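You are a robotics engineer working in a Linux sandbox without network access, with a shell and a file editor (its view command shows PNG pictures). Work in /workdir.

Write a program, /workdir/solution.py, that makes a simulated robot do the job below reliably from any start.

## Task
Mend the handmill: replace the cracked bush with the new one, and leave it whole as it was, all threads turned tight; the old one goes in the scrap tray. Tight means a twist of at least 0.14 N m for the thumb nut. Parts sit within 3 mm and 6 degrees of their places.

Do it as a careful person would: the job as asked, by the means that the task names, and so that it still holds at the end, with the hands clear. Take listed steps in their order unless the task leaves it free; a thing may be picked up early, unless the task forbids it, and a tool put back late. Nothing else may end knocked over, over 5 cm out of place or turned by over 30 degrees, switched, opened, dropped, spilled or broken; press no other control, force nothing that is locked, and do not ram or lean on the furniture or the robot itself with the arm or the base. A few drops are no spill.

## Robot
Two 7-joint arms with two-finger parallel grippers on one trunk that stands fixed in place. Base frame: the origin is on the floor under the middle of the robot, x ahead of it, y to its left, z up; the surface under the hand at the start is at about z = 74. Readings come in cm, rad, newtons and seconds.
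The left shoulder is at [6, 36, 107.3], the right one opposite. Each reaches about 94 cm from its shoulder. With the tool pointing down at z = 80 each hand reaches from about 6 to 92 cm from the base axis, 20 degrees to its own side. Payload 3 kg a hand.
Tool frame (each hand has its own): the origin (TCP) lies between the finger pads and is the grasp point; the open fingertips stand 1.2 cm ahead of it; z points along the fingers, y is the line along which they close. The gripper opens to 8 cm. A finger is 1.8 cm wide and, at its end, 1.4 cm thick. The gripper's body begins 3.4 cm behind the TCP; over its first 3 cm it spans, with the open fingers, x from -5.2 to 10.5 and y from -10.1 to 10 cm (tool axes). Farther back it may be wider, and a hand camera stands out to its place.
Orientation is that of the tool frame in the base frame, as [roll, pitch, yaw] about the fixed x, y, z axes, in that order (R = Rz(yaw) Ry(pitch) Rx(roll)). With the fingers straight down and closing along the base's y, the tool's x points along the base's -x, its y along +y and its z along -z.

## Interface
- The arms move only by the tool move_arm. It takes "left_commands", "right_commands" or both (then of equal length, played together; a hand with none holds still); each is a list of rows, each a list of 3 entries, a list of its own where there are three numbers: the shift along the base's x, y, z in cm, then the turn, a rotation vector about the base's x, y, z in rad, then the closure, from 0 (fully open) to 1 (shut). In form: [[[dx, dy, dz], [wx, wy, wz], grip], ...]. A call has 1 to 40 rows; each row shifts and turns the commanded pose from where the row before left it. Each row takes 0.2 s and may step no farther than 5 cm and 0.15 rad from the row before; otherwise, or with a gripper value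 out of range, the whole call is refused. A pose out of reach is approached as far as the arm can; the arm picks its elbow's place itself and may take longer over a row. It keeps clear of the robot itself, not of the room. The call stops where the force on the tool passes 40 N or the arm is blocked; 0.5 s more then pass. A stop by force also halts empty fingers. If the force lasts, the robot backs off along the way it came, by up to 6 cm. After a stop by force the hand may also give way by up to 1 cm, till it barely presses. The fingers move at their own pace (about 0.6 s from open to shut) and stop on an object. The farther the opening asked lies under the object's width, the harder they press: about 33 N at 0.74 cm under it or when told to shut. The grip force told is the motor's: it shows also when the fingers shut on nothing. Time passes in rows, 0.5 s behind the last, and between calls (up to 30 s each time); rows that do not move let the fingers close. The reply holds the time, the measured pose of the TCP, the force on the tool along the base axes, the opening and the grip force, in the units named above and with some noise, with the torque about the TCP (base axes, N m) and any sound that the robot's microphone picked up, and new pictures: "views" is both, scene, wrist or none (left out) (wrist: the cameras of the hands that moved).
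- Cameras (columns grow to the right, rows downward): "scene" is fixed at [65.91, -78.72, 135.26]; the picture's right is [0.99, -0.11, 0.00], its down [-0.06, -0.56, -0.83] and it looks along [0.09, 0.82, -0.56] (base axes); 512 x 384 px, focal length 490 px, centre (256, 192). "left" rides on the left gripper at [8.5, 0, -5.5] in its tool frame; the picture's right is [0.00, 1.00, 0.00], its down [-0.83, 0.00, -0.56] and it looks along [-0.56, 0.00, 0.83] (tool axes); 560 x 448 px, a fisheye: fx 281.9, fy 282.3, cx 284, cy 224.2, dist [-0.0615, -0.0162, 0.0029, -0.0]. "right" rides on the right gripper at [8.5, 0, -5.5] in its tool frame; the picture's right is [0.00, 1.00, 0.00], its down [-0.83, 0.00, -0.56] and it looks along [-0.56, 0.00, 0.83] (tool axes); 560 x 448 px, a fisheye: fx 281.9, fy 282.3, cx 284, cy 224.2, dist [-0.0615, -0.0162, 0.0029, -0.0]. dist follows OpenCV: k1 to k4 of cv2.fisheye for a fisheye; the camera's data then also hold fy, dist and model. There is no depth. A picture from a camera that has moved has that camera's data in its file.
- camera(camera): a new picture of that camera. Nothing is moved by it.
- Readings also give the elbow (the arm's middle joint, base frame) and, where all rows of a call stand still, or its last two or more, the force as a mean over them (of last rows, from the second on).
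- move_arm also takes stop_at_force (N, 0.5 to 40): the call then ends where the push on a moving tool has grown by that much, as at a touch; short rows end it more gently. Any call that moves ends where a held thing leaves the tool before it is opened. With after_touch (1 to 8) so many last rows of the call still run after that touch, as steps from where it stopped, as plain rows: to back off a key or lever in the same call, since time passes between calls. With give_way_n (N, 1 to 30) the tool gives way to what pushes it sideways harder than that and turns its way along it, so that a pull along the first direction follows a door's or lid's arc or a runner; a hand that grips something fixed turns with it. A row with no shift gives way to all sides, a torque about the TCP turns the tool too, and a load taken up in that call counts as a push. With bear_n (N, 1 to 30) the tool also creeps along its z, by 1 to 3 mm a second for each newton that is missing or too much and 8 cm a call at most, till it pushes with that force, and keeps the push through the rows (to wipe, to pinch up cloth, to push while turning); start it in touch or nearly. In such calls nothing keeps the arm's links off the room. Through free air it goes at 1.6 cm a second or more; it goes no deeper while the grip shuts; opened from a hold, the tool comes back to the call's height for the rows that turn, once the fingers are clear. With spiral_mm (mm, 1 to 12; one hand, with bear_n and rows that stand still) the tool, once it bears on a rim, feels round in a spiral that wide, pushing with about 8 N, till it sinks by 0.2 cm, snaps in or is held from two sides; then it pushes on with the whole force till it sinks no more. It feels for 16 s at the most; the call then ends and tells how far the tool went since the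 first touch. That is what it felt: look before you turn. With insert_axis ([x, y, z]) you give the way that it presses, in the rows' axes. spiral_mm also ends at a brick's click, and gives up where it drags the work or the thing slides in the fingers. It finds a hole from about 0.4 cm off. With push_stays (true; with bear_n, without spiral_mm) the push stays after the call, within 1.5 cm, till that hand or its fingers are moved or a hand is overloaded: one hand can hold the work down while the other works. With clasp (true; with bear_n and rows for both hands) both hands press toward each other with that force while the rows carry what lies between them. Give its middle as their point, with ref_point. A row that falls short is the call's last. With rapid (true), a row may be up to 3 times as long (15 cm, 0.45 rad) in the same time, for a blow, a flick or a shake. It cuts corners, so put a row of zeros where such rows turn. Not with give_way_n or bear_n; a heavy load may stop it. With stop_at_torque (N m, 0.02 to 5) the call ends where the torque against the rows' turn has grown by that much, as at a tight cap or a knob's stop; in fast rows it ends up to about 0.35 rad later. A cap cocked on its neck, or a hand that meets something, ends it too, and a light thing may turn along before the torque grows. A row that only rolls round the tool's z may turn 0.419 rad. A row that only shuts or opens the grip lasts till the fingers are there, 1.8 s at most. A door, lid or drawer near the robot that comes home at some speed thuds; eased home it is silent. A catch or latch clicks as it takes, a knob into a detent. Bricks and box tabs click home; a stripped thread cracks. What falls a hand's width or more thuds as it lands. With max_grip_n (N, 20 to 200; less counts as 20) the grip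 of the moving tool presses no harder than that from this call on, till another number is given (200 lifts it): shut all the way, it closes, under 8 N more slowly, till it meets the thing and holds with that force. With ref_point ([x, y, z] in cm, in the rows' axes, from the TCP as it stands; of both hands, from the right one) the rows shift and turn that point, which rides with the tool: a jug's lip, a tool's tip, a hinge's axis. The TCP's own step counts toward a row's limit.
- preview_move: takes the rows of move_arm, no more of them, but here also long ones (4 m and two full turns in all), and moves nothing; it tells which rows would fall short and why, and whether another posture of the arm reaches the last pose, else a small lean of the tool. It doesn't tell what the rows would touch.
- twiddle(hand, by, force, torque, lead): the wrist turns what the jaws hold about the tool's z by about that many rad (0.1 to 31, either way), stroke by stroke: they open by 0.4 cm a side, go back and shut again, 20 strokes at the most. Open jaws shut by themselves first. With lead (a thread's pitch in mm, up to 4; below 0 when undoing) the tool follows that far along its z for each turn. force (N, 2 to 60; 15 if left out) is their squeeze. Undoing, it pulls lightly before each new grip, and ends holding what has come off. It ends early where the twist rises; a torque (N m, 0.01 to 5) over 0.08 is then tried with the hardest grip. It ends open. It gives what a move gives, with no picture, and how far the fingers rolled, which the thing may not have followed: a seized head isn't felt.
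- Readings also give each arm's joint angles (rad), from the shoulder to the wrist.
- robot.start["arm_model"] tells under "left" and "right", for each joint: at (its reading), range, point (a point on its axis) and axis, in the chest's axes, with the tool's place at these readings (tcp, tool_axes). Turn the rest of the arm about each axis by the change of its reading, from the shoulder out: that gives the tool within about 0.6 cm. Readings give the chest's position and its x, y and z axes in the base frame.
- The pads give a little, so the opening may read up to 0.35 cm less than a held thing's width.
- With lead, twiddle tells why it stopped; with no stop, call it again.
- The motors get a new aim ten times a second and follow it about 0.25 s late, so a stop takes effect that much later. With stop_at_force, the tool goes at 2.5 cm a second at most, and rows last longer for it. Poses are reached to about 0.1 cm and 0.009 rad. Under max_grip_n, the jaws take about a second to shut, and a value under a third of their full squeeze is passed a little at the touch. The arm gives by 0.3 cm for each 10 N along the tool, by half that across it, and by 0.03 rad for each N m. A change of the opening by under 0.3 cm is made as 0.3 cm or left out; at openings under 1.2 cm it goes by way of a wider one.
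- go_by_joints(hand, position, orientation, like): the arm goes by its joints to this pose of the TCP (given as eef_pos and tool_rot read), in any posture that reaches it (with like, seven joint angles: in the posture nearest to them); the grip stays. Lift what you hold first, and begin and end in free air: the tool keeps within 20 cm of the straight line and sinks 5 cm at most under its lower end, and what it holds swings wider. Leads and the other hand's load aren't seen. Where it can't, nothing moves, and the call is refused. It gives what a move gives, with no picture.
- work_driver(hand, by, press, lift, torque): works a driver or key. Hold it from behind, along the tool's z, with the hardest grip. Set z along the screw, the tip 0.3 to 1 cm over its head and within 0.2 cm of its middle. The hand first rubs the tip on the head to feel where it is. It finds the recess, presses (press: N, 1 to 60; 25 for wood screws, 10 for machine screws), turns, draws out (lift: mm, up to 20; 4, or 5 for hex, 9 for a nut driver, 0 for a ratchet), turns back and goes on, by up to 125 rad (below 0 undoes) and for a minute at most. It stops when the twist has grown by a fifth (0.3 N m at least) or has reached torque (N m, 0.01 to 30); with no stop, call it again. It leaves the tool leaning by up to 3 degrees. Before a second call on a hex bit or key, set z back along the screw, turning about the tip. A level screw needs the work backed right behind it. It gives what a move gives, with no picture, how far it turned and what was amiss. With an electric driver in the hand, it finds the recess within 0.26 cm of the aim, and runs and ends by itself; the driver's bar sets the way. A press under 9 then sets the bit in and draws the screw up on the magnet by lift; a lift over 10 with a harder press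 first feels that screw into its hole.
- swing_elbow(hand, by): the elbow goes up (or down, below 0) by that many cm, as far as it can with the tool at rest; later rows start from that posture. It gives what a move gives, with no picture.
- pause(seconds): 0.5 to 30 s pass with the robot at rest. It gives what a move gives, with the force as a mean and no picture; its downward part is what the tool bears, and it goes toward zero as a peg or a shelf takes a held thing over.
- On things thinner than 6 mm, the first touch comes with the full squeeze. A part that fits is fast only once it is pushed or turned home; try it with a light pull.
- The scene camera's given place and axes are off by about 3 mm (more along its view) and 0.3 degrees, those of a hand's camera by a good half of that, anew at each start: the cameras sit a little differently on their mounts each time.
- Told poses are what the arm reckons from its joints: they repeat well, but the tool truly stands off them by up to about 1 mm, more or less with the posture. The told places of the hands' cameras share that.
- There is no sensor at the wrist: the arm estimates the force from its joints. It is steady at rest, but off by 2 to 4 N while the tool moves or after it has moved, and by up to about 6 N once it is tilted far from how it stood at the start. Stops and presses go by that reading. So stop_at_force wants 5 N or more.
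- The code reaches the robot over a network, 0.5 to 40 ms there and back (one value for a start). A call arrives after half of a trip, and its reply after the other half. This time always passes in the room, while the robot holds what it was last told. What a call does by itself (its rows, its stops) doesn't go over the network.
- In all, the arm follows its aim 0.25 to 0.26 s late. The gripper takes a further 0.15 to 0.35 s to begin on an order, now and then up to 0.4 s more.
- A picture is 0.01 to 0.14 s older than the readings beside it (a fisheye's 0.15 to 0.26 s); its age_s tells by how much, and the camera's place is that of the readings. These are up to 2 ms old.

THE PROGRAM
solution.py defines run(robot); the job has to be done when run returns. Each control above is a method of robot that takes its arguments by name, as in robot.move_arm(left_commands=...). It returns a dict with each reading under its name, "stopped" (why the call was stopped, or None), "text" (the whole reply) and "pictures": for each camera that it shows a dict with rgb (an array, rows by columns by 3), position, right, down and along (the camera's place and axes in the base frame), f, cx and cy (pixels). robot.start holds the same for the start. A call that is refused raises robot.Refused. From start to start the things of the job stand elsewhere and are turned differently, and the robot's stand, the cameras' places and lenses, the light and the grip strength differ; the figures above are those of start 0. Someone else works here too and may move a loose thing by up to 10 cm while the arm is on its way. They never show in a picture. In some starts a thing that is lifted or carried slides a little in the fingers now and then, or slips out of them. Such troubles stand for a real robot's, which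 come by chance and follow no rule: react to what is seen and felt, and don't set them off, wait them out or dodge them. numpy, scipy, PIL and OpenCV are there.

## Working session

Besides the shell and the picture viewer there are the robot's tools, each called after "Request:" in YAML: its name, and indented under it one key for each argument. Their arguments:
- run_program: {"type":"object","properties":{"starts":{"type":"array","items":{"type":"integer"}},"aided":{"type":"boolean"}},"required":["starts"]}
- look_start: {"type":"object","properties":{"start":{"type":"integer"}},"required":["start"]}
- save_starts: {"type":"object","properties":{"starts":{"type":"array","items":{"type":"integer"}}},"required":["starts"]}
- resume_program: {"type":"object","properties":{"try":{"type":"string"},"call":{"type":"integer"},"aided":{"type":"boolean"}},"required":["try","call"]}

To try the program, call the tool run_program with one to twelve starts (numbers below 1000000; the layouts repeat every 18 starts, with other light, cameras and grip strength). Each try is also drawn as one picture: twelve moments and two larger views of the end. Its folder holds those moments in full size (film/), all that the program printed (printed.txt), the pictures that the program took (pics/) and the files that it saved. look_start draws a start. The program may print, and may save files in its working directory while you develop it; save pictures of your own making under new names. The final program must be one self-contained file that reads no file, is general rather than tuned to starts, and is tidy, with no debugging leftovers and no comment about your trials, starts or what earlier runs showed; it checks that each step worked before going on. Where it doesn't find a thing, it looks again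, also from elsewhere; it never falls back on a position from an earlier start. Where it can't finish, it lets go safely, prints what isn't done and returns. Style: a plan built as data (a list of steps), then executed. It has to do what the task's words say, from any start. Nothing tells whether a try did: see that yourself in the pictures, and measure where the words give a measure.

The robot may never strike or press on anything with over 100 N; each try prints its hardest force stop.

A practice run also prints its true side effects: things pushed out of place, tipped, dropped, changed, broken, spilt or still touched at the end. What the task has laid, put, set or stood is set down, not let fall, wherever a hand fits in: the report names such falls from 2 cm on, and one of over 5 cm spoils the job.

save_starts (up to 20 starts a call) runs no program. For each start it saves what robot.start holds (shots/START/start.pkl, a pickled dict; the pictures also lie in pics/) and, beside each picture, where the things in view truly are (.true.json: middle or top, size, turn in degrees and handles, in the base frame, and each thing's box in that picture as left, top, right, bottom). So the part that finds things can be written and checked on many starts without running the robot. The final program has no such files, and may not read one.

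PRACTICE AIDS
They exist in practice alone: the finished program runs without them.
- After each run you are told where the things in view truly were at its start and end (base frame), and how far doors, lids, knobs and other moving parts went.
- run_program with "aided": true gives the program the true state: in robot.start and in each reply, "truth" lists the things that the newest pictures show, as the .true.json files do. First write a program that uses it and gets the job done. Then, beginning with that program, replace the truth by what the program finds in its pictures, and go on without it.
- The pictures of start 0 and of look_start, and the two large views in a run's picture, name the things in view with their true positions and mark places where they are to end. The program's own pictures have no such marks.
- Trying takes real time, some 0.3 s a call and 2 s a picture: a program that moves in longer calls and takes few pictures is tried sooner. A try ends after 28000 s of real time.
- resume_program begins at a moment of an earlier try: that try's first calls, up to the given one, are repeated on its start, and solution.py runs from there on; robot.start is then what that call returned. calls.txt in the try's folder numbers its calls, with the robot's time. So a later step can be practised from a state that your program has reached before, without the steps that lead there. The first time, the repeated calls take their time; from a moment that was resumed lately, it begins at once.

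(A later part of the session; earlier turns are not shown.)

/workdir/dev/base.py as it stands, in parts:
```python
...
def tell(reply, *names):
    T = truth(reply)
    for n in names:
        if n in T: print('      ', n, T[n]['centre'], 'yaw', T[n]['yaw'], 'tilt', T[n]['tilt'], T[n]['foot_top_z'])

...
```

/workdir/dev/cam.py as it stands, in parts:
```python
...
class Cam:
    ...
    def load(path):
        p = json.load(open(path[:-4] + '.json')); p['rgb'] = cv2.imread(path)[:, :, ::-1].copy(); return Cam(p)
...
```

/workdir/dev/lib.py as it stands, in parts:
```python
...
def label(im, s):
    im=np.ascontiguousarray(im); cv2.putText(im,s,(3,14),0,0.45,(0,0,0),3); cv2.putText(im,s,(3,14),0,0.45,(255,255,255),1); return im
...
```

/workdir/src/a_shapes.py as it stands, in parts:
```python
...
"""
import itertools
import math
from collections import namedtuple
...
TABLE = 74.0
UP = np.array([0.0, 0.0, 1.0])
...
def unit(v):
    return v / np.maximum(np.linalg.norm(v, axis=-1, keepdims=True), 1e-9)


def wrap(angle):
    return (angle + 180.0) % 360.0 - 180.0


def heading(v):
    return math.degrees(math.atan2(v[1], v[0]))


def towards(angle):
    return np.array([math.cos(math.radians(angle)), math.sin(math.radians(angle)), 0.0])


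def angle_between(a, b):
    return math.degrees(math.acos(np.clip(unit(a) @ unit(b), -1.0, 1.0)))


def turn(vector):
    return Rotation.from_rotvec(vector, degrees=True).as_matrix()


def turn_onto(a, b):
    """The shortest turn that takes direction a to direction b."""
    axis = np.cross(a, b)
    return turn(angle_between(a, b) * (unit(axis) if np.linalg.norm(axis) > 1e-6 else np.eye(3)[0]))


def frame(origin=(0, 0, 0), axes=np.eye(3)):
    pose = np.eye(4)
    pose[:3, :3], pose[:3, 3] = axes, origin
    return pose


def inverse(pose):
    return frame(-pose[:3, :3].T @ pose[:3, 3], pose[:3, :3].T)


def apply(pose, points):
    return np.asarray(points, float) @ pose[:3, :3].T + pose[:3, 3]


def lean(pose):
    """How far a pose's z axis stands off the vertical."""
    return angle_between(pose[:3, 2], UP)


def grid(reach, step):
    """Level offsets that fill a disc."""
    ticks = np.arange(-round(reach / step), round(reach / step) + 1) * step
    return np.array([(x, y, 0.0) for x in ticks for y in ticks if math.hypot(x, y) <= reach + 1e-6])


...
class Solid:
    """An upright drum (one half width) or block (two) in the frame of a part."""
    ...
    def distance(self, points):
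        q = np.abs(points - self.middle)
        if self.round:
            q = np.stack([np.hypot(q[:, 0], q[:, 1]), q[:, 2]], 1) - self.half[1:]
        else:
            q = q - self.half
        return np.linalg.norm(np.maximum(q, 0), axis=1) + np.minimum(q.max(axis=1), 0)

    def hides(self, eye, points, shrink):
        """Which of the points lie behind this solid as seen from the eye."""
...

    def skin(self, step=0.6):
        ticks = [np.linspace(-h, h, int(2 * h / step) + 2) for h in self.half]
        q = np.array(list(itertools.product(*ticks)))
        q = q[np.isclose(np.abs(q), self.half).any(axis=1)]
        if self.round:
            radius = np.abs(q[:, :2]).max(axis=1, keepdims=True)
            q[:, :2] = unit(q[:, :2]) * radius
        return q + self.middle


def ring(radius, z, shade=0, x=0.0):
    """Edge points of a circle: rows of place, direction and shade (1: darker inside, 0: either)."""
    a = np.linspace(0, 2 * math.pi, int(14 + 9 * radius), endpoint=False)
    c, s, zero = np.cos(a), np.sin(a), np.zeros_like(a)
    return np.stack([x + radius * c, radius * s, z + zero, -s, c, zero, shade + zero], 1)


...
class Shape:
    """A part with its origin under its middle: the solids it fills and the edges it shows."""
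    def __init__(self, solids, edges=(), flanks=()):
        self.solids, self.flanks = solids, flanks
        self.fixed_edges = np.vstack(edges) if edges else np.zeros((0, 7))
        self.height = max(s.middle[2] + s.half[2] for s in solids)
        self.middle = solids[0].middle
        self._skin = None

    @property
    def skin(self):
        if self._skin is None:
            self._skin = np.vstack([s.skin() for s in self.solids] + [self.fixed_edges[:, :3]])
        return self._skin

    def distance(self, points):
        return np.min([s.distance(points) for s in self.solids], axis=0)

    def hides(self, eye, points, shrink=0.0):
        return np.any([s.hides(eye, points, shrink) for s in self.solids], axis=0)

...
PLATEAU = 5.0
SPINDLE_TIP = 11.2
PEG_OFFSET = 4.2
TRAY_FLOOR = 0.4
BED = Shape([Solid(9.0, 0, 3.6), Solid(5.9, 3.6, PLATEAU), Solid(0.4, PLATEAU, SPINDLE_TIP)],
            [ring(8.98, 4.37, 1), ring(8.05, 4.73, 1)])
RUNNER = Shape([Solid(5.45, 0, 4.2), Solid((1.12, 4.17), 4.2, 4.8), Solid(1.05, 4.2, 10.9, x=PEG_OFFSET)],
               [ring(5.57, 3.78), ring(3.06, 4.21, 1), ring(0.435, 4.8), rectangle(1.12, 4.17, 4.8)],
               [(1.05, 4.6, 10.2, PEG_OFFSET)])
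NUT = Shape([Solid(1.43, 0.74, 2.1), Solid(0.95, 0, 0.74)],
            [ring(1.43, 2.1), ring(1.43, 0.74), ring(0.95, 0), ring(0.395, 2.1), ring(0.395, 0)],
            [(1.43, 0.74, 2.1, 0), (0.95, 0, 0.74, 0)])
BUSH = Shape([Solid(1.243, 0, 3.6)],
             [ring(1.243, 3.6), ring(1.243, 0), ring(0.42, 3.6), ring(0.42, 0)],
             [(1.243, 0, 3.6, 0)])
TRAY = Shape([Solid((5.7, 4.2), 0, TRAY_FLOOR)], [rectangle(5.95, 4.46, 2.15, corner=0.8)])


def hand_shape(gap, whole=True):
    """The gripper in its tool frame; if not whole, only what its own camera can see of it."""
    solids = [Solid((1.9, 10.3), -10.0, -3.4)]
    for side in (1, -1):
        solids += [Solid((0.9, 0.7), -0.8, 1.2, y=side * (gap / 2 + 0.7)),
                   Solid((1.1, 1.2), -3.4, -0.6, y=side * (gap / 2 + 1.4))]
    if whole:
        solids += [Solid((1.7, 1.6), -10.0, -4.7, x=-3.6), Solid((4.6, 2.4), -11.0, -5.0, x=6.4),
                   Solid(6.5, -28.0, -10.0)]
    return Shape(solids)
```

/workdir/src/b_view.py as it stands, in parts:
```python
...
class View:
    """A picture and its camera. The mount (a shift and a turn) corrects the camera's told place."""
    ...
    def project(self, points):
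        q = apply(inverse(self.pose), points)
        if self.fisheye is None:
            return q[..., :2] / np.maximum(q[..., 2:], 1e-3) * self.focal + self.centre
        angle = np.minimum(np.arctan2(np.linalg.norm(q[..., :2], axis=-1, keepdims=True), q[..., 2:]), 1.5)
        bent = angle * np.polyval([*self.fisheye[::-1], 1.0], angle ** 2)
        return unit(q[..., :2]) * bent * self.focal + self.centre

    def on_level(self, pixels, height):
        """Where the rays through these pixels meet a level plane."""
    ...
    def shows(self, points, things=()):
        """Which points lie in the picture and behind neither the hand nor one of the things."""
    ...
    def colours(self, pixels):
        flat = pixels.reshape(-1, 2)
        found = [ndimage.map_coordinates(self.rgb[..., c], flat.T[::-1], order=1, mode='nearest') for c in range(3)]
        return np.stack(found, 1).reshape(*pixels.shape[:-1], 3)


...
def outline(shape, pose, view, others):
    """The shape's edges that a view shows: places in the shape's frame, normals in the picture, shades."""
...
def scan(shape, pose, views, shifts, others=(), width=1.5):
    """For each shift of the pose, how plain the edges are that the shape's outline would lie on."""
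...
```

View /workdir/tmp/s1.png

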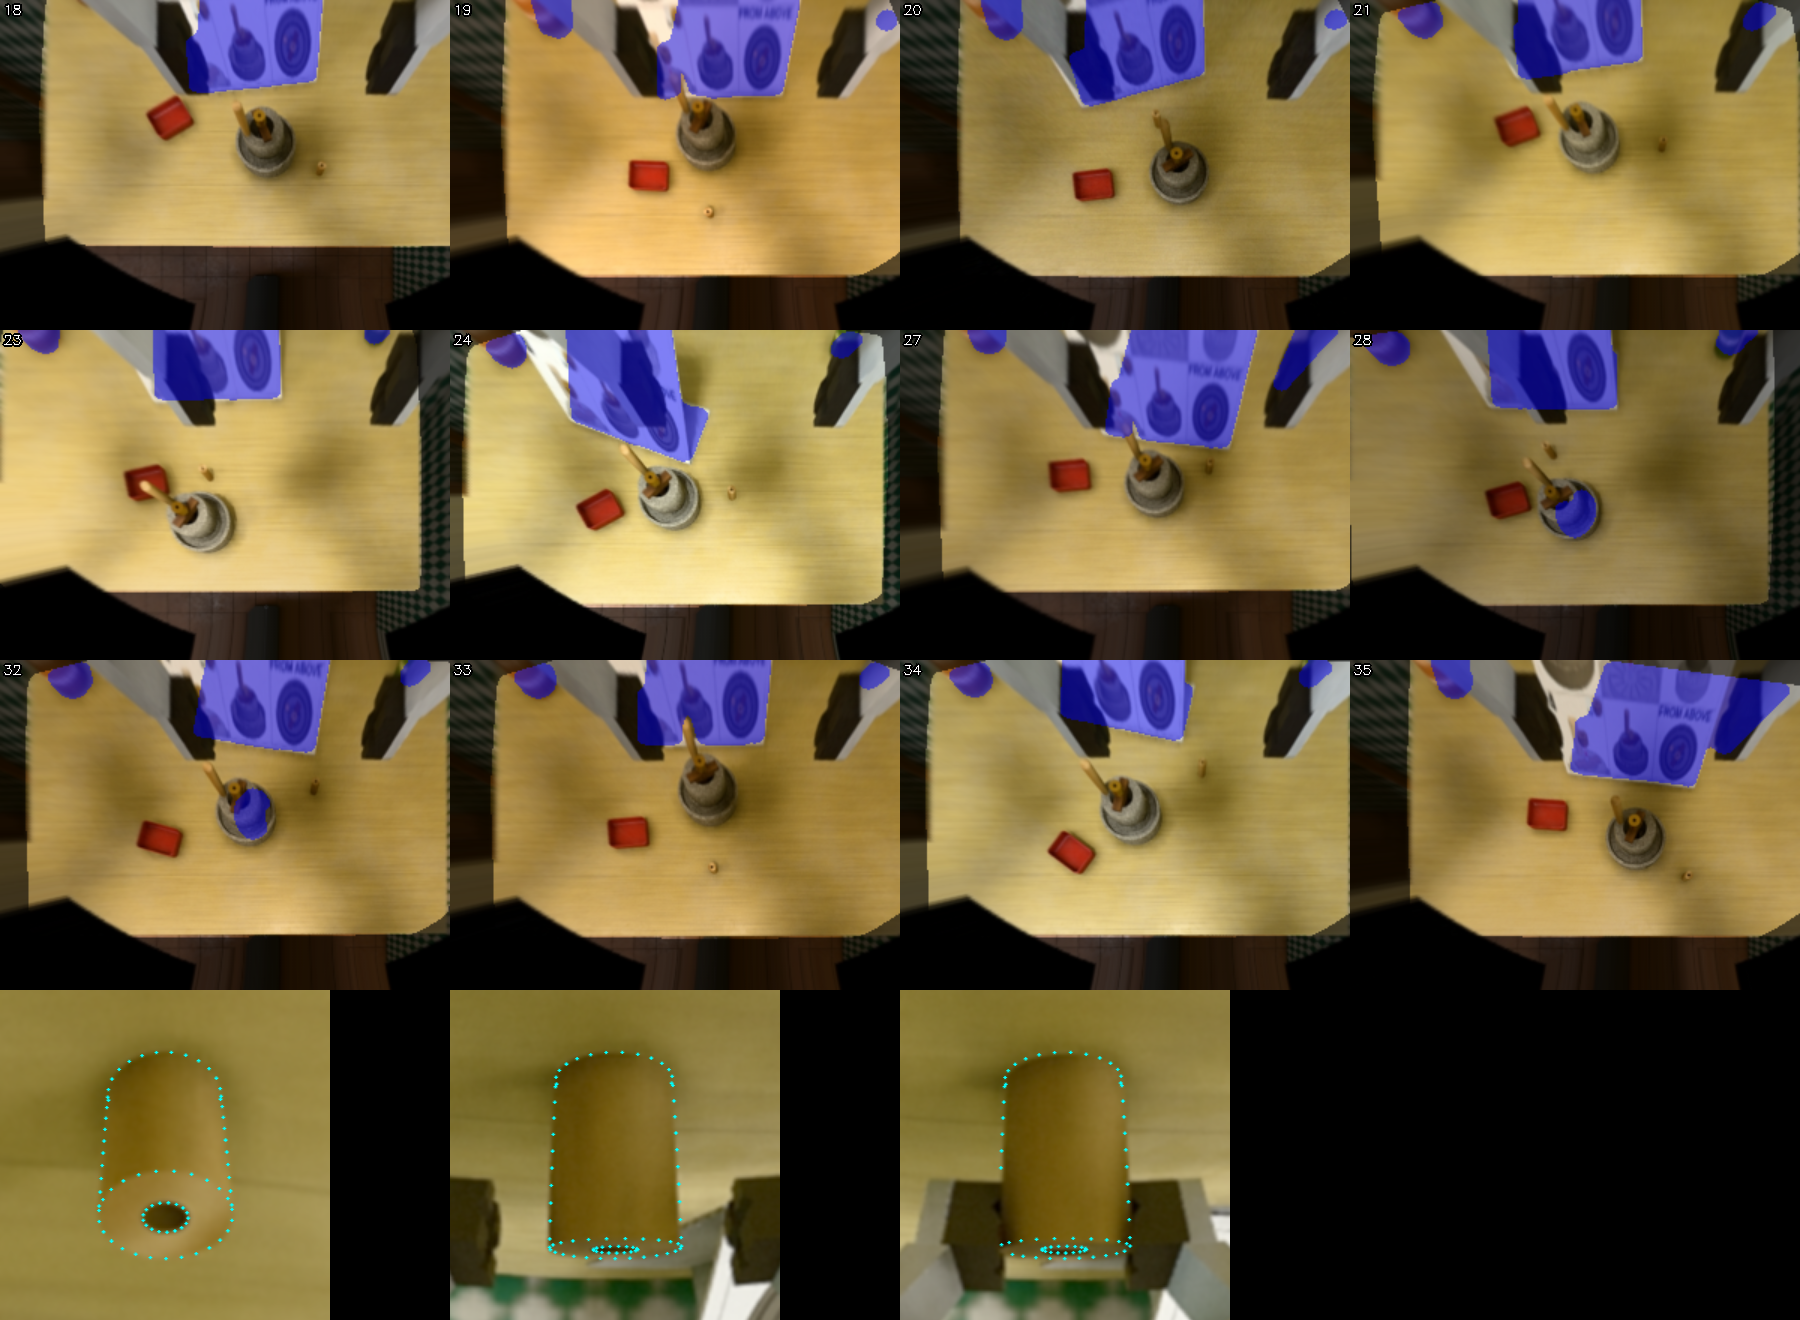

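```bash
cd /workdir; python3 - <<'E'
s=open('src/a_shapes.py').read()
s=s.replace('''    def skin(self, step=0.6):''','''    def lowest(self, pose):
        slope = np.abs(pose[2, :3])
        if self.round:
            slope = np.array([math.hypot(*slope[:2]), 0.0, slope[2]])
        return apply(pose, self.middle)[2] - slope @ self.half

    def skin(self, step=0.6):''')
s=s.replace('''        self.middle = solids[0].middle
        self._skin = None

    @property
    def skin(self):
        if self._skin is None:
            self._skin = np.vstack([s.skin() for s in self.solids] + [self.fixed_edges[:, :3]])
        return self._skin
''','''        self.middle = solids[0].middle

    @functools.cached_property
    def skin(self):
        return np.vstack([s.skin() for s in self.solids] + [self.fixed_edges[:, :3]])

    def lowest(self, pose):
        return min(s.lowest(pose) for s in self.solids)
''')
s=s.replace("import itertools\n","import functools\nimport itertools\n")
s=s[:s.index('def hand_shape')]+'''@functools.lru_cache(maxsize=None)
def hand_shape(gap, whole=True):
    """The gripper in its tool frame; if not whole, only what its own camera can see of it."""
    solids = [Solid((2.0, 10.4), -10.0, -3.35)]
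    for side in (1, -1):
        solids += [Solid((0.9, 0.7), -0.8, 1.2, y=side * (gap / 2 + 0.7)),
                   Solid((1.1, 1.2), -3.4, -0.6, y=side * (gap / 2 + 1.4))]
    if whole:
        solids += [Solid((1.8, 1.8), -10.0, -4.5, x=-3.6), Solid((4.7, 2.8), -11.0, -4.7, x=6.5),
                   Solid(6.5, -28.0, -10.0)]
    return Shape(solids)


# grip: where the fingers take the standing part; seat: its height above the table on the spindle;
# mouth: how far above its foot its bore begins.
Part = namedtuple('Part', 'shape grip width seat mouth')
PARTS = {
    'thumb nut': Part(NUT, (0, 0, 1.55), 2.8, THREAD_START, 0.0),
    'runner': Part(RUNNER, (PEG_OFFSET, 0, 8.2), 2.1, PLATEAU, 3.6),
    'cracked bush': Part(BUSH, (0, 0, 3.2), 2.4, PLATEAU, 0.0),
    'new bush': Part(BUSH, (0, 0, 3.2), 2.4, PLATEAU, 0.0),
}
SHAPES = {'bed': BED, 'tray': TRAY, **{name: part.shape for name, part in PARTS.items()}}
'''
s=s.replace("SPINDLE_TIP = 11.2\n","NUT_SEAT = 9.9\nTHREAD_START = 10.7\nSPINDLE_TIP = 11.2\n")
open('src/a_shapes.py','w').write(s)
E
cat > src/c_find.py <<'E'


# ---------------------------------------------------------------- finding things by colour

CELL = 0.5
CELLS = np.stack(np.meshgrid(np.arange(20, 130, CELL), np.arange(-75, 75, CELL), [TABLE], indexing='ij'), -1)[:, :, 0]


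def cell_of(point):
    index = np.round((np.asarray(point)[..., :2] - CELLS[0, 0, :2]) / CELL).astype(int)
    return tuple(np.moveaxis(np.clip(index, 0, np.array(CELLS.shape[:2]) - 1), -1, 0))


def distances(mask):
    """For each cell, how far it is to the nearest marked one."""
    return ndimage.distance_transform_edt(~mask) * CELL if mask.any() else np.full(mask.shape, 999.0)


def solid_part(mask, radius):
    """The mask without its specks and thin strips."""
    return distances(distances(~mask) > radius) <= radius


def largest(mask):
    labels, count = ndimage.label(mask)
    return labels == 1 + np.argmax(np.bincount(labels.ravel())[1:]) if count else mask


def disc_sum(values, radius):
    disc = cv2.getStructuringElement(cv2.MORPH_ELLIPSE, (2 * int(radius / CELL) + 1,) * 2)
    return cv2.filter2D(values.astype(float), -1, disc.astype(float))


def peaks(values, least, apart, most):
    top = (values == ndimage.maximum_filter(values, int(apart / CELL))) & (values > least)
    return sorted(map(tuple, np.argwhere(top)), key=lambda cell: -values[cell])[:most]


def tones(colours):
    """Brightness, redness and yellowness, as logarithms."""
    red, green, blue = np.moveaxis(np.log(colours + 8.0), -1, 0)
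    return np.stack([red, red - green, green - blue], -1)


class Chart:
    """A view laid out over the table's cells, its tones taken against those of the table."""

    def __init__(self, view, height, things=()):
        self.view, self.points = view, CELLS + np.multiply.outer(height, UP)
        flat = self.points.reshape(-1, 3)
        self.seen = view.shows(flat).reshape(CELLS.shape[:2])
        self.open = distances(~view.shows(flat, things).reshape(CELLS.shape[:2])) > 0.8
        found = tones(view.colours(view.project(self.points)))
        middle = self.open & (np.abs(CELLS[..., 0] - 65) < 25) & (np.abs(CELLS[..., 1]) < 40)
        self.table_tone = np.median(found[middle] if middle.any() else found.reshape(-1, 3), axis=0)
        self.bright, self.red, self.yellow = np.moveaxis(found - self.table_tone, -1, 0)
        bright, red, yellow = (ndimage.gaussian_filter(t, 1.0) for t in (self.bright, self.red, self.yellow))
        self.bare = largest(solid_part(self.seen & (bright > -1.0) & (np.abs(red) < 0.07) & (yellow > -0.25), 1.5))


def table_top(charts):
    """The cells within the outline of the table."""
    bare = np.any([chart.bare for chart in charts], axis=0)
    top = np.zeros(bare.shape, np.uint8)
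    if bare.any():
        cv2.fillConvexPoly(top, cv2.convexHull(np.argwhere(bare)[:, ::-1].astype(np.int32)), 1)
    return top > 0


def clutter(charts, table):
    """The cells under and behind large things that are no part of the job."""
    bare = np.any([chart.bare for chart in charts], axis=0)
    return solid_part(np.any([chart.open for chart in charts], axis=0) & ~bare & table, 2.5)


def dark_rounds(charts, allowed):
    """Places of discs as wide as the bed stone that are darker than the bare table around them."""
    merit = 0.0
    for chart in charts:
        bare, light, seen = (disc_sum(values, 15.0) - disc_sum(values, 10.0)
                             for values in (chart.bare, chart.bare * chart.bright, chart.seen))
        dark = disc_sum(chart.seen * chart.bright, 8.5) / disc_sum(np.ones(allowed.shape), 8.5)
        merit = merit + np.clip(light / np.maximum(bare, 1) - dark, 0, 1) * (bare / np.maximum(seen, 300)) ** 2
    return [CELLS[cell] for cell in peaks(merit * allowed / len(charts), 0.1, 15, 3)]


def red_patch(chart, allowed):
    """The pose of the largest red patch, or None."""
    patch = largest(chart.seen & allowed & (chart.red > 0.4))
    if patch.sum() * CELL ** 2 < 40:
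        return None
    corners = cv2.boxPoints(cv2.minAreaRect(CELLS[patch][:, :2].astype(np.float32)))
    long_side = max(corners[1] - corners[0], corners[2] - corners[1], key=np.linalg.norm)
    return frame([*corners.mean(axis=0), TABLE], turn(heading(long_side) * UP))


def warm_spots(chart, usable, in_tray):
    """A map of small spots of wood or brass: redder than table and stone, less red than the tray."""
    red = np.where(in_tray, np.median(chart.red[in_tray]) - chart.red - 0.2, chart.red) if in_tray.any() else chart.red
    red = np.where(usable, np.clip(red, -0.03, 0.25), 0.0)
    around = cv2.medianBlur((red * 500 + 100).astype(np.uint8), 27) / 500 - 0.2
    return ndimage.gaussian_filter(np.where(usable, red - around, 0.0), 1.5)


def best_fit(shape, guesses, views, shifts, doubt, others, keep=3, reaches=(5, 3, 2, 2)):
    """Scans each guess over the shifts and fits the likeliest ones; returns the best pose and its share."""
    scanned = []
    for guess in guesses:
        merits = scan(shape, guess, views, shifts, others)
        scanned.append((merits.max(), frame(shifts[merits.argmax()]) @ guess))
    scanned.sort(key=lambda found: -found[0])
    fits = [fit(shape, pose, views, doubt, others, reaches=reaches) for _, pose in scanned[:keep]]
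    return max(fits, key=lambda found: found[1])
E
cat > src/d_arm.py <<'E'


# ---------------------------------------------------------------- the arms

class Trouble(Exception):
    """A step didn't go as planned; it may work when it is begun again."""


def down(yaw, tilt=0.0):
    """Tool axes with the fingers down and the camera behind them as seen along yaw; tilt lowers the camera."""
    return turn(yaw * UP) @ turn([0, -tilt, 0]) @ np.diag([-1.0, 1.0, -1.0])


def raised(pose, height):
    return frame(height * UP) @ pose


class Arm:
    """One arm: its readings, the pose it is told to hold, and what it can reach."""

    WRIST_BEHIND, WRIST_ASIDE, WRIST_RADIUS, LENGTH = 20.7, 8.8, 6.2, 71.9

    def __init__(self, robot, side):
        self.robot, self.side = robot, side
        self.sign = 1 if side == 'left' else -1
        self.shoulder = np.array([6.0, 36.0 * self.sign, 107.3])
        self.home = frame([40, 44 * self.sign, 108], down(0))
        self.reply = robot.start
        self.aim, self.opening = self.pose, 8.0
        self.mount, self.calibrated = np.zeros(6), False

    def reading(self, name):
        return np.array(self.reply[f'{self.side}_{name}'], float)

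    @property
    def pose(self):
        return frame(self.reading('eef_pos'), Rotation.from_euler('xyz', self.reading('tool_rot')).as_matrix())

    @property
    def gap(self):
        return float(self.reading('finger_gap'))

    def outward(self, tool):
        return heading(tool[:3, 3] - self.shoulder)

    def twist(self, tool):
        """The tool's yaw as an angle from the middle of the last joint's range."""
        return wrap(heading(tool[:3, 1]) - 90 - self.outward(tool) + 45 * self.sign)

    def wrist(self, tool):
        along = tool[:3, 2]
        behind = tool[:3, 3] - self.WRIST_BEHIND * along
        back = self.shoulder - behind
        return behind + self.WRIST_ASIDE * unit(back - (back @ along) * along)

    def reaches(self, tool, spare=0.8):
        stretch = np.linalg.norm(self.wrist(tool) - self.shoulder)
        return 28 < stretch < self.LENGTH - spare and abs(self.twist(tool)) < 152

    def clearance(self, tool, gap, cloud, load=None):
        """The least distance of hand, wrist, forearm and load from the table and the cloud's points."""
        hand, wrist = hand_shape(round(gap, 1)), self.wrist(tool)
        least = min(hand.lowest(tool), wrist[2] - self.WRIST_RADIUS) - TABLE
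        forearm = unit(self.shoulder - wrist)
        beside = cloud - wrist
        beside -= np.clip(beside @ forearm, 0, 35)[:, None] * forearm
        least = min(least, np.linalg.norm(beside, axis=1).min(initial=99) - self.WRIST_RADIUS)
        near = apply(inverse(tool), cloud)
        near = near[np.abs(near[:, :2]).max(axis=1) < 16]
        if len(near):
            least = min(least, hand.distance(near).min())
        if load:
            least = min(least, load.shape.lowest(tool @ load.pose) - TABLE,
                        load.shape.distance(apply(inverse(load.pose), near)).min(initial=99))
        return least

    def between(self, start, end, share):
        """A pose on the way from start to end; the hand turns the way its last joint allows."""
        yaws = [self.twist(tool) + self.outward(tool) - 45 * self.sign for tool in (start, end)]
        first, last = (turn(-yaw * UP) @ tool[:3, :3] for yaw, tool in zip(yaws, (start, end)))
        slant = turn(share * Rotation.from_matrix(last @ first.T).as_rotvec(degrees=True)) @ first
        place = start[:3, 3] + share * (end[:3, 3] - start[:3, 3])
        return frame(place, turn((yaws[0] + share * (yaws[1] - yaws[0])) * UP) @ slant)

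    def way(self, start, end, step=4.0, swing=7.5):
        """Poses from start to end, at most a step and a swing apart."""
        turned = sum(np.degrees(Rotation.from_matrix(a[:3, :3] @ b[:3, :3].T).magnitude()) for a, b in
                     itertools.pairwise(self.between(start, end, share) for share in np.linspace(0, 1, 5)))
        count = max(1, math.ceil(max(np.linalg.norm(end[:3, 3] - start[:3, 3]) / step, turned / swing)))
        return [self.between(start, end, (i + 1) / count) for i in range(count)]

    def rows(self, poses, openings):
        """The rows that lead through the poses, and the pose that the arm is told after them."""
        rows, aim = [], self.aim
        for pose, opening in zip(poses, openings):
            shift = np.round(pose[:3, 3] - aim[:3, 3], 2)
            swing = np.round(Rotation.from_matrix(pose[:3, :3] @ aim[:3, :3].T).as_rotvec(), 3)
            rows.append([shift.tolist(), swing.tolist(), round(1 - opening / 8, 3)])
            aim = frame(aim[:3, 3] + shift, turn(np.degrees(swing)) @ aim[:3, :3])
        return rows, aim

    def follow(self, poses, openings=None, **options):
        """Moves through the poses; returns why the move was stopped, or None."""
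        openings = openings or [self.opening] * len(poses)
        for first in range(0, len(poses), 40):
            rows, aim = self.rows(poses[first:first + 40], openings[first:first + 40])
            self.reply = self.robot.move_arm(**{f'{self.side}_commands': rows}, **options)
            self.opening = openings[first + len(rows) - 1]
            stopped = self.reply['stopped'] or ('out of reach' in self.reply['text'] and 'out of reach')
            self.aim = self.pose if stopped else aim
            if stopped:
                return stopped
        return None

    def go(self, pose, step=4.0, swing=7.5, **options):
        return self.follow(self.way(self.aim, pose, step, swing), **options)

    def feel(self, height, force=7.0, step=0.25):
        """Moves straight up or down by this much; returns whether something was touched."""
        return bool(self.go(raised(self.aim, height), step, stop_at_force=force))

    def settle(self, pose):
        """Corrects the aim until the readings show the tool at the pose."""
        for _ in range(4):
            now = self.pose
            shift, swing = pose[:3, 3] - now[:3, 3], pose[:3, :3] @ now[:3, :3].T
            if np.linalg.norm(shift) < 0.05 and np.degrees(Rotation.from_matrix(swing).magnitude()) < 0.5:
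                return
            self.go(frame(self.aim[:3, 3] + shift, swing @ self.aim[:3, :3]), step=1.0)

    def set_fingers(self, opening):
        self.follow([self.aim], [opening])

    def previews_well(self, poses):
        """Whether the arm could go through all these poses from where it stands."""
        stops = [pose for start, end in itertools.pairwise([self.aim, *poses]) for pose in self.way(start, end, 30, 40)]
        rows, _ = self.rows(stops, [self.opening] * len(stops))
        try:
            return 'short' not in self.robot.preview_move(**{f'{self.side}_commands': rows[:40]})['text']
        except self.robot.Refused:
            return False

    def look(self):
        """Lets the hand come to rest and takes a picture with its camera."""
        self.follow([self.aim] * 2, views='wrist')
        picture = self.reply['pictures'].get(self.side) or self.robot.camera(camera=self.side)['pictures'][self.side]
        return View(picture, self.mount, Thing(hand_shape(round(self.gap, 1), False), self.pose))
E
cat > solution.py <<'E'
import numpy as np
def run(robot):
    r = robot.preview_move(right_commands=[[[10,0,-10],[0,0,1.0],0.0],[[5,0,-10],[0,0,0.5],0.0]])
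    print({k:v for k,v in r.items() if k!='pictures'})
    r = robot.preview_move(right_commands=[[[10,0,-10],[0,0,0],0.0],[[45,0,-10],[0,0,0.5],0.0]])
    print(r['text'])
    r = robot.preview_move(right_commands=[[[10,0,-10],[0,0,-2.8],0.0]])
    print(r['text'])
    r = robot.preview_move(right_commands=[[[20,0,-28],[0,0.9,0],0.0]])
    print(r['text'])
    r = robot.move_arm(right_commands=[[[0,0,0],[0,0,0],0.0]]*2, views='wrist'); print(list(r['pictures']), r['text'][:200])
    r = robot.move_arm(right_commands=[[[4.9,0,0],[0,0,0],0.0]]*9); print(r['stopped'], '|', r['text'][:400])
    import sys; print(sys.version)
E
grep -h "T \[" runs/009_start8/printed.txt | tail -32 | sed 's/err.*F \[/F [/; s/pos//' | cut -c1-170
```

```text
over t 164.4  [67.04, -11.8, 88.06] F [1.7, 0.1, 0.8] T [0.1, 0.16, -0.01] gap 2.78 gf 20.9 
in t 166.4  [67.03, -11.82, 86.89] F [1.9, -0.4, 1.3] T [0.12, 0.2, 0.07] gap 2.78 gf 21.6 stopped in row 7 (right hand): the force on the tool changed by as much as was 
press t 167.6  [67.03, -11.81, 86.89] F [4.3, -0.6, 2.7] T [0.16, 0.15, 0.05] gap 2.75 gf 35.4 
s0 t 168.7  [67.06, -11.82, 86.87] F [3.5, -3.4, 4.5] T [0.16, 0.31, 0.17] gap 2.75 gf 35.6 
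s t 172.7  [67.09, -11.81, 86.78] F [4.0, 0.5, 1.0] T [0.04, 0.1, 0.03] gap 2.77 gf 25.4 
s t 176.0  [67.06, -11.82, 86.76] F [6.4, 0.5, 0.9] T [0.08, 0.34, 0.06] gap 2.77 gf 28.7 
pull t 177.0  [67.07, -11.82, 86.76] F [3.3, 0.8, 0.9] T [0.1, 0.28, 0.02] gap 2.77 gf 28.3 stopped in row 1 (right hand): the force on the tool changed by as much as was
s5 t 192.0  [67.03, -11.8, 86.73] F [4.9, 0.3, 1.1] T [0.12, 0.03, 0.09] gap 2.77 gf 28.6 
s5 t 206.2  [67.0, -11.78, 86.56] F [3.4, 0.4, 1.2] T [0.15, 0.0, -0.01] gap 2.77 gf 27.8 
s5 t 220.5  [66.96, -11.79, 86.51] F [3.4, -0.9, 1.3] T [0.15, 0.05, 0.05] gap 2.77 gf 27.8 
s5 t 234.4  [67.01, -11.78, 86.42] F [4.6, 0.2, 2.2] T [0.23, 0.04, 0.05] gap 2.77 gf 25.4 
s5 t 248.9  [67.0, -11.79, 86.3] F [3.7, 0.7, 1.4] T [0.12, 0.02, 0.1] gap 2.77 gf 28.3 
s5 t 263.6  [66.95, -11.79, 86.18] F [-1.0, -2.9, 1.7] T [0.16, -0.07, -0.04] gap 2.77 gf 28.1 
grip t 267.1  [66.92, -11.71, 86.18] F [-0.7, -0.4, 0.5] T [0.09, 0.03, -0.03] gap 2.75 gf 35.4 
t0 t 270.4  [67.03, -11.74, 86.16] F [4.1, 0.5, -0.9] T [0.1, 0.0, -0.05] gap 2.75 gf 36.6 
grip t 274.1  [66.9, -11.69, 86.18] F [-0.6, 0.0, 1.7] T [0.12, -0.15, -0.08] gap 2.75 gf 35.9 
t1 t 276.8  [66.98, -11.75, 86.18] F [1.6, 1.3, 1.9] T [0.07, 0.04, 0.04] gap 2.75 gf 35.4 stopped in row 8 (right hand): the torque grew by the amount asked; the command
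```

Request:
run_program:
  starts: [8]
  aided: true

```text
start 8: the program ran to its end; ended at 3 s after 6 calls; force stops 0; side effects: none; picture: runs/012_start8/film.png
truly, at the start (base frame, cm): bed stone middle [67.0, -11.8, 79.6], turned -90.0 degrees; new bush middle [80.4, -18.6, 75.8], turned -111.0 degrees; runner stone middle [67.0, -11.8, 84.5], turned 60.0 degrees; thumb nut middle [67.0, -11.8, 84.9], turned -90.0 degrees; cracked bush middle [67.0, -11.8, 80.8], turned -90.0 degrees; scrap tray top [72.2, 6.5, 74.4], turned -114.0 degrees; scrap tray middle [72.2, 6.5, 75.1], turned -114.0 degrees
truly, at the end (base frame, cm): bed stone middle [67.0, -11.8, 79.6], turned -90.0 degrees; new bush middle [80.4, -18.6, 75.8], turned -111.0 degrees; runner stone middle [67.0, -11.8, 84.5], turned 60.0 degrees; thumb nut middle [67.0, -11.8, 84.9], turned -90.0 degrees; cracked bush middle [67.0, -11.8, 80.8], turned -90.0 degrees; scrap tray top [72.2, 6.5, 74.4], turned -114.0 degrees; scrap tray middle [72.2, 6.5, 75.1], turned -114.0 degrees; leaflet middle [114.3, -9.0, 87.3], turned -76.0 degrees
{'stopped': None, 'text': 'every row is in reach', 'every row is in reach': '', 'truth': [{'name': 'bed stone', 'centre': [67.0, -11.8, 79.6], 'size': [17.8, 17.8, 11.2], 'yaw': -90.0, 'tilt': 0, 'foot_top_z': [74.0, 85.2]}, {'name': 'new bush', 'centre': [80.4, -18.6, 75.8], 'size': [2.5, 2.5, 3.6], 'yaw': -111.0, 'tilt': 0, 'foot_top_z': [74.0, 77.6]}, {'name': 'runner stone', 'centre': [67.0, -11.8, 84.5], 'size': [11.2, 10.9, 10.8], 'yaw': 60.0, 'tilt': 0, 'foot_top_z': [79.0, 89.9], 'handles': [[69.1, -8.2, 87.0]]}, {'name': 'thumb nut', 'centre': [67.0, -11.8, 84.9], 'size': [2.9, 2.9, 2.1], 'yaw': -90.0, 'tilt': 0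, 'foot_top_z': [83.9, 86.0]}, {'name': 'cracked bush', 'centre': [67.0, -11.8, 80.8], 'size': [2.5, 2.5, 3.6], 'yaw': -90.0, 'tilt': 0, 'foot_top_z': [79.0, 82.6]}, {'name': 'scrap tray', 'top': [72.2, 6.5, 74.4], 'size': [11.4, 8.4], 'yaw': -114.0}, {'name': 'scrap tray', 'centre': [72.2, 6.5, 75.1], 'size': [12.0, 9.0, 2.2], 'yaw': -114.0, 'tilt': 0, 'foot_top_z': [74.0, 76.2]}]}
right hand would fall short: row 2 (row 2: the arm is stretched; short by 27.0 cm and 0.279 rad; no clear posture reaches the last pose from here)
right hand would fall short: row 1 (row 1: joint 7 at its end (1 is at the shoulder); short by 0.6 cm and 0.105 rad; another posture of the arm reaches the last pose)
right hand would fall short: row 1 (row 1: the arm is stretched; short by 9.6 cm and 0.244 rad; no clear posture reaches the last pose from here)
['right'] clock: 1.0
left_eef_pos: [56.56, 11.48, 108.17]
left_tool_rot: [-3.141, 0.0, -3.14]
left_wrist_force: [-0.1, 0.1, -0.2]
left_mean force: [-0.02, 0.01, -0.01]
left_ft_torque: [-0.02, -0.02, 0.0]
left_f
None | clock: 3.2
left_eef_pos: [56.56, 11.5, 108.19]
left_tool_rot: [-3.141, 0.0, -3.14]
left_wrist_force: [0.8, -2.1, 0.1]
left_ft_torque: [0.14, 0.05, 0.08]
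left_finger_gap: 8.0
left_finger_force: 0.0
left_joint angles: [0.368, 0.035, 0.084, 1.998, -0.003, 1.11, 0.456]
left_elbow: [14.38, 32.0, 138.58]
right_eef_pos: [84.08, -29.93, 105.13]
right_tool_rot: [3.142, 0.0, 3.141]
right_wrist_force: [1.4, 
3.13.15 (main, Aug  5 2026, 12:25:43) [GCC 15.3.0]
```

```bash
cd /workdir; grep -h "T \[" runs/008_start8/printed.txt | tail -34 | sed 's/pos.*err \[[^]]*\] /rot/; s/F \[.*T \[/T [/' | cut -c1-200; grep -h "torque grew" runs/009_start8/printed.txt | cut -c150-; tail -25 runs/008_start8/solution.py
```

```text
press t 305.2 rot[0.005, 0.004, 0.004] T [-0.09, -0.01, 0.11] gap 0.0 gf 28.0 
s0 t 306.3 rot[0.012, -0.004, -0.003] T [0.09, -0.02, 0.0] gap 2.3 gf 0.0 
s t 309.5 rot[0.005, -0.002, 0.0] T [0.16, -0.02, 0.14] gap 2.3 gf 0.0 
s t 312.7 rot[0.01, -0.005, -0.005] T [0.13, -0.08, 0.02] gap 2.3 gf 0.1 
pull t 313.4 rot[0.009, -0.005, 0.004] T [0.09, 0.0, 0.04] gap 2.3 gf 0.0 
s5 t 328.2 rot[0.009, -0.005, -0.004] T [0.21, 0.14, 0.11] gap 2.3 gf 0.1 
s5 t 342.7 rot[0.009, -0.003, -0.001] T [0.16, 0.05, 0.12] gap 2.3 gf 0.0 
s5 t 355.8 rot[0.012, -0.005, -0.005] T [-0.06, 0.01, -0.03] gap 2.3 gf 0.1 
s5 t 370.1 rot[0.011, -0.002, -0.004] T [0.19, 0.09, 0.1] gap 2.3 gf 0.0 
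s5 t 384.2 rot[0.008, -0.003, -0.003] T [0.08, 0.08, 0.09] gap 2.3 gf 0.1 
s5 t 397.8 rot[0.008, -0.007, -0.002] T [-0.02, -0.02, -0.06] gap 2.3 gf 0.1 
grip t 401.1 rot[0.005, 0.0, 0.003] T [-0.02, 0.01, 0.14] gap 0.74 gf 35.9 
t0 t 403.6 rot[0.005, -0.005, -0.0] T [0.17, 0.13, 0.12] gap 0.74 gf 35.2 
grip t 407.8 rot[0.009, -0.0, -0.001] T [-0.04, 0.08, -0.03] gap 0.74 gf 35.7 
t1 t 411.5 rot[0.004, -0.004, 0.002] T [0.14, 0.07, 0.07] gap 0.74 gf 35.7 
grip t 414.9 rot[0.009, 0.001, -0.002] T [0.2, 0.16, -0.09] gap 0.74 gf 35.9 
t2 t 416.0 rot[0.0, 0.0, 0.0] T [0.05, 0.13, 0.08] gap 0.74 gf 35.7 stopped in row 3 (right hand): the torque grew by the amount asked; the commanded pose is 
ight hand): the torque grew by the amount asked; the commanded pose is 

    if isinstance(t, dict): t = t.get('things', t)
    for x in t or []:
        if 'centre' in x: T[x['name']] = x
    return T
def run(robot):
    c = np.array([67.0, -11.8, 0]); ha = 60.0
    a = Arm(robot, 'right')
    Z = [0, 0, 0]
    op = 1 - 3.5 / 8; cl = 1 - 2.3 / 8
    a.go([c[0], c[1], a.cp[2] - 0.1], down(ha + 30)); a.show('press')
    def stroke(first=False, dz=-0.125 / 6, n=3):
        rows = [] if first else [[Z, Z, op]] + [[Z, [0, 0, math.radians(20)], op]] * 3 + [[Z, Z, cl]]
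        return rows + [[[0, 0, dz / n], [0, 0, -math.radians(60 / n)], cl]] * n
    a.send(stroke(True), views='wrist'); a.show('s0'); tell(a.last, 'thumb nut')
    for k in range(2):
        a.send(stroke(), views='wrist'); a.show('s'); tell(a.last, 'thumb nut')
    a.by([0, 0, 0.4], stop_at_force=6, views='wrist'); a.show('pull'); tell(a.last, 'thumb nut')
    a.go([c[0], c[1], 86.8])
    for k in range(6):
        a.send(stroke() * 5, views='wrist'); a.show('s5'); tell(a.last, 'thumb nut')
    for k in range(8):
        a.send([[Z, Z, op]]); a.go([c[0], c[1], a.cp[2] - 0.02], down(ha + 30), astep=0.4); a.jaw(0); a.show('grip')
        a.send([[Z, [0, 0, -math.radians(6)], 1.0]] * 10, stop_at_torque=0.25, views='wrist'); a.show('t%d' % k); tell(a.last, 'thumb nut', 'bed stone', 'runner stone')
        if a.last['stopped']: break
    print(a.last['text'])
```

```bash
cd /workdir; python3 - <<'E'
s=open('src/d_arm.py').read()
s=s.replace("""            return 'short' not in self.robot.preview_move(**{f'{self.side}_commands': rows[:40]})['text']
""","""            return 'every row is in reach' in self.robot.preview_move(**{f'{self.side}_commands': rows[:40]})['text']
""")
s=s.replace("""            stopped = self.reply['stopped'] or ('out of reach' in self.reply['text'] and 'out of reach')
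""","""            short = 'out of reach' in self.reply['text'] or np.linalg.norm((self.pose - aim)[:3, 3]) > 1.5
            stopped = self.reply['stopped'] or ('the arm fell short' if short else None)
""")
open('src/d_arm.py','w').write(s)
s=open('src/a_shapes.py').read()
s=s.replace("NUT = Shape(","""RUNNER_STONE = Shape(RUNNER.solids[:1], [ring(5.57, 3.78), ring(3.06, 4.21, 1)])
RUNNER_WOOD = Shape(RUNNER.solids[1:])
NUT = Shape(""")
s=s.replace("corner=0.8)])\n","corner=0.8)])\nTRAY_BULK = Shape([Solid((6.0, 4.5), 0, 2.2)])\n")
s=s.replace("""# mouth: how far above its foot its bore begins.
Part = namedtuple('Part', 'shape grip width seat mouth')""","""# mouth: how far above its foot its bore begins; rests: the leans that it can come to rest in.
Part = namedtuple('Part', 'shape grip width seat mouth rests')""")
s=s.replace("THREAD_START, 0.0),","THREAD_START, 0.0, (0, 56, 90, 180)),").replace("PLATEAU, 3.6),","PLATEAU, 3.6, (0, 12, 24)),").replace("PLATEAU, 0.0),","PLATEAU, 0.0, (0, 90)),")
s=s.replace("def grid(","""def level_distance(a, b):
    return np.linalg.norm((np.asarray(a) - b)[..., :2], axis=-1)


def grid(""")
open('src/a_shapes.py','w').write(s)
E
cat > src/e_scene.py <<'E'


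# ---------------------------------------------------------------- what is known of the table

GOOD_FIT = 0.5
NO_SHIFT = np.zeros((1, 3))
CLUTTER_HEIGHT = 28.0
CAMERA = np.array([8.5, 0.0, -5.5])


def resting(shape, axes, place):
    """The pose of a shape that rests with these axes on a level surface, its middle over the place."""
    pose = frame(place - axes @ shape.middle, axes)
    return raised(pose, place[2] - shape.lowest(pose))


class Scene:
    """The table, and where the things on it were last seen. A part in a hand has no pose here."""

    def __init__(self):
        self.poses, self.missing = {}, set()
        self.room = np.zeros(CELLS.shape[:2])
        self.fence = np.zeros((0, 3))
        self.runner_yaw = None

    def things(self, *but):
        return [Thing(SHAPES[name], pose) for name, pose in self.poses.items()
                if name not in but and name not in self.missing]

    def cloud(self, *but):
        return np.vstack([np.zeros((0, 3))] + [apply(pose, shape.skin) for shape, pose in self.things(*but)])

    def on_axis(self, height, yaw=0.0):
        return frame(self.poses['bed'][:3, 3] + height * UP, turn(yaw * UP))

    def in_tray(self, points, margin):
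        if 'tray' not in self.poses or 'tray' in self.missing:
            return np.zeros(np.shape(points)[:-1], bool)
        inside = np.abs(apply(inverse(self.poses['tray']), points)[..., :2]) < TRAY_BULK.solids[0].half[:2] - margin
        return inside.all(axis=-1)

    def place_of(self, name):
        """Where a part is: on the spindle, elsewhere on the mill, in the tray or on the table."""
        pose = self.poses[name]
        middle = apply(pose, SHAPES[name].middle)
        off_axis = level_distance(middle, self.poses['bed'][:3, 3])
        if off_axis < 0.6 and lean(pose) < 10:
            return 'spindle'
        if SHAPES[name].lowest(pose) > TABLE + 2.5 or off_axis < 9:
            return 'mill'
        return 'tray' if self.in_tray(middle, 0.5) else 'table'

    def stack(self):
        return [name for name in PARTS if name in self.poses and self.place_of(name) == 'spindle']

    def ground(self, points):
        """The height above the table of what a small part would lie on at these places."""
        height = TRAY_FLOOR * self.in_tray(points, 0.0)
        off_axis = level_distance(points, self.poses['bed'][:3, 3])
        height = np.select([off_axis < 5.9, off_axis < 9.0], [PLATEAU, 4.2], height)
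        if 'runner' in self.poses and 'runner' not in self.missing:
            runner = self.poses['runner'][:3, 3]
            height = np.where(level_distance(points, runner) < 5.4, runner[2] - TABLE + 4.2, height)
        return height

    def put(self, name, pose):
        """Notes a pose; what sits on the bed's spindle goes along with it."""
        if name == 'bed' and name in self.poses:
            for part in self.stack():
                self.poses[part] = pose @ inverse(self.poses['bed']) @ self.poses[part]
        self.poses[name] = pose
        self.missing.discard(name)

    def chart_table(self, views):
        charts = [Chart(view, 0.0, self.things()) for view in views]
        table = table_top(charts)
        taken = clutter(charts, table) if self.poses else np.zeros(table.shape, bool)
        self.room = distances(taken | ~table)
        border = CELLS[taken & (distances(~taken) < 0.8)][::3]
        self.fence = np.vstack([border + height * UP for height in np.arange(0, CLUTTER_HEIGHT, 2.0)])

    def find_bed(self, views):
        places = dark_rounds([Chart(view, 4.5) for view in views], self.room > 6)
        if not places:
            return None
        return best_fit(BED, [frame(places[0])], views, grid(5, 0.3), [0.5, 0.5, 0, 0, 0, 0], (), reaches=(3, 2))[0]

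    def find_tray(self, views):
        patches = [red_patch(Chart(view, 1.5), self.room > 2) for view in views]
        patches = [patch for patch in patches if patch is not None]
        if not patches:
            return None
        pose, share = best_fit(TRAY, patches, views, grid(1.5, 0.3), [1, 1, 0, 0, 0, 8], self.things('tray'))
        return pose if share > 0.4 else None

    def turn_runner(self, pose, views, doubt):
        """The runner's pose from that of its round stone: finds which way its peg points."""
        guesses = [pose @ frame(axes=turn(yaw * UP)) for yaw in range(0, 360, 6)]
        return best_fit(RUNNER, guesses, views, NO_SHIFT, doubt, self.things('runner'), keep=4)

    def spots(self, views, name):
        """Places that show wood or brass where none is known to be, the plainest first."""
        height = self.ground(CELLS) + 1.5 if name != 'runner' else np.maximum(self.ground(CELLS), 4.8)
        in_tray = self.in_tray(CELLS, 1.3)
        coloured = [Thing({RUNNER: RUNNER_WOOD, TRAY: TRAY_BULK}.get(shape, shape), pose)
                    for shape, pose in self.things(name) if shape is not BED]
        total, count = 0.0, 0
        for view in views:
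            chart = Chart(view, height, self.things(name))
            behind = view.on_level(view.project(chart.points), TABLE).reshape(-1, 3)
            plain = distances(~view.shows(behind, coloured).reshape(in_tray.shape)) > 1.0
            usable = chart.open & (plain | in_tray) & (self.room > 2)
            total, count = total + ndimage.maximum_filter(warm_spots(chart, usable, in_tray), 3), count + usable
        merit = ndimage.gaussian_filter(total / np.maximum(count, 1), 1.0)
        return [CELLS[cell] + height[cell] * UP for cell in peaks(merit, 0.03, 6, 8)]

    def identify(self, name, place, views):
        """How a part lies that the views show near the place: its pose and the share of its edges met."""
        part, others = PARTS[name], self.things(name)
        shape, reach, step = (RUNNER_STONE, 6.0, 0.35) if name == 'runner' else (part.shape, 1.8, 0.18)
        off_axis = level_distance(place, self.poses['bed'][:3, 3])
        on_mill = off_axis < 9.0 + reach
        floors = {float(self.ground(place + shift)) for shift in grid(reach, reach)}
        floors |= {floor + 0.6 for floor in floors if floor > 1 and name != 'runner'}
        guesses = [resting(shape, turn(yaw * UP) @ turn([0, slant, 0]), np.array([*place[:2], TABLE + floor]))
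                   for floor in floors for slant in part.rests if on_mill or slant == 0 or name != 'runner'
                   for yaw in (range(0, 360, 45 if name == 'runner' else 15) if slant % 180 else [0])]
        if off_axis < 4 + reach:
            guesses.append(self.on_axis(part.seat))
        doubt = [0.3, 0.3, 0.3, 10, 10, 0]
        pose, share = best_fit(shape, guesses, views, grid(reach, step), doubt, others, keep=8, reaches=(6, 4, 3, 2, 2))
        if shape is BUSH and lean(pose) > 90:
            pose = flipped(pose)
        return self.turn_runner(pose, views, [0.2, 0.2, 0.2, 3, 3, 4]) if name == 'runner' else (pose, share)

    def measure(self, name, view, others=()):
        """The pose of a thing that is about where it was, and the share of its edges met."""
        pose = self.poses[name]
        slant = 0 if lean(pose) < 0.5 else 4
        doubt = [0.3, 0.3, 0.2 * bool(slant), slant, slant, 4 * (name in ('runner', 'tray'))]
        return best_fit(SHAPES[name], [pose], [view], grid(1.0, 0.125), doubt, [*self.things(name), *others])

    def free_spots(self, name, start, shoulders):
        """Places on the bare table to set a part down at: (cost, place), the best first."""
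        places = CELLS[::6, ::6].reshape(-1, 3)
        room = self.room[cell_of(places)]
        cost = 0.4 * level_distance(places, start) + 1.5 * np.maximum(22 - room, 0) + 999 * (room < 9)
        for other, pose in self.poses.items():
            if other != name:
                apart = level_distance(places, pose[:3, 3]) - 10 * (other in self.missing)
                rim = apart - SHAPES[other].solids[0].half[0] - SHAPES[name].solids[0].half[0]
                cost += np.maximum(16 - rim, 0) + 999 * (rim < 4)
        for shoulder in shoulders:
            cost += 1.5 * np.maximum(np.abs(level_distance(places, shoulder) - 60) - 10, 0)
        return [(cost[i], places[i]) for i in np.argsort(cost)[:60:4] if cost[i] < 999]


def flipped(bush):
    """The same bush with its other end taken for its top."""
    return bush @ frame(BUSH.height * UP, turn([180, 0, 0]))
E
cat > src/f_plan.py <<'E'


# ---------------------------------------------------------------- choosing grips and ways

HOVER = 6.5
FINGER_PLAY = 1.4
MOST_TOOL_LEAN = 52.0

# tool: the pose to close the fingers in; width: of the part between them.
Grip = namedtuple('Grip', 'cost arm tool width')
# pose: of the part in the tool's frame.
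Load = namedtuple('Load', 'arm name pose width')


def standing(pose):
    return lean(pose) < 6


class Planner:
    """Chooses hand poses that are in reach and clear of what the scene holds."""

    def __init__(self, scene, arms):
        self.scene, self.arms = scene, arms

    def is_clear(self, arm, tool, gap, cloud, margin, load=None):
        return (arm.clearance(tool, gap, cloud, load) >= margin
                and arm.clearance(raised(tool, 2.0), gap, self.scene.fence + 2.0 * UP) >= 1.5)

    def can_work(self, arm, tool, gap, cloud, rise):
        """Whether the hand can come straight down to the pose from so far above it."""
        return (arm.reaches(tool) and arm.reaches(raised(tool, rise))
                and all(self.is_clear(arm, raised(tool, height), gap, cloud, 0.2) for height in (0, 1.5, 3.5, rise)))

    def route(self, arm, goal, load=None):
        """Poses that lead to the goal, passing over the things no higher than is needed."""
        cloud, step = self.scene.cloud(), 2.5 if load else 4.0
        gap = load.width if load else arm.opening
        cargo = Thing(SHAPES[load.name], load.pose) if load else None
        straight = [arm.aim, *arm.way(arm.aim, goal, step)]
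        inward = unit((arm.shoulder - straight[len(straight) // 2][:3, 3]) * [1, 1, 0])
        for bow in (0, 8, 16, 28):
            poses = [frame(bow * math.sin(math.pi * i / (len(straight) - 1)) * inward) @ pose
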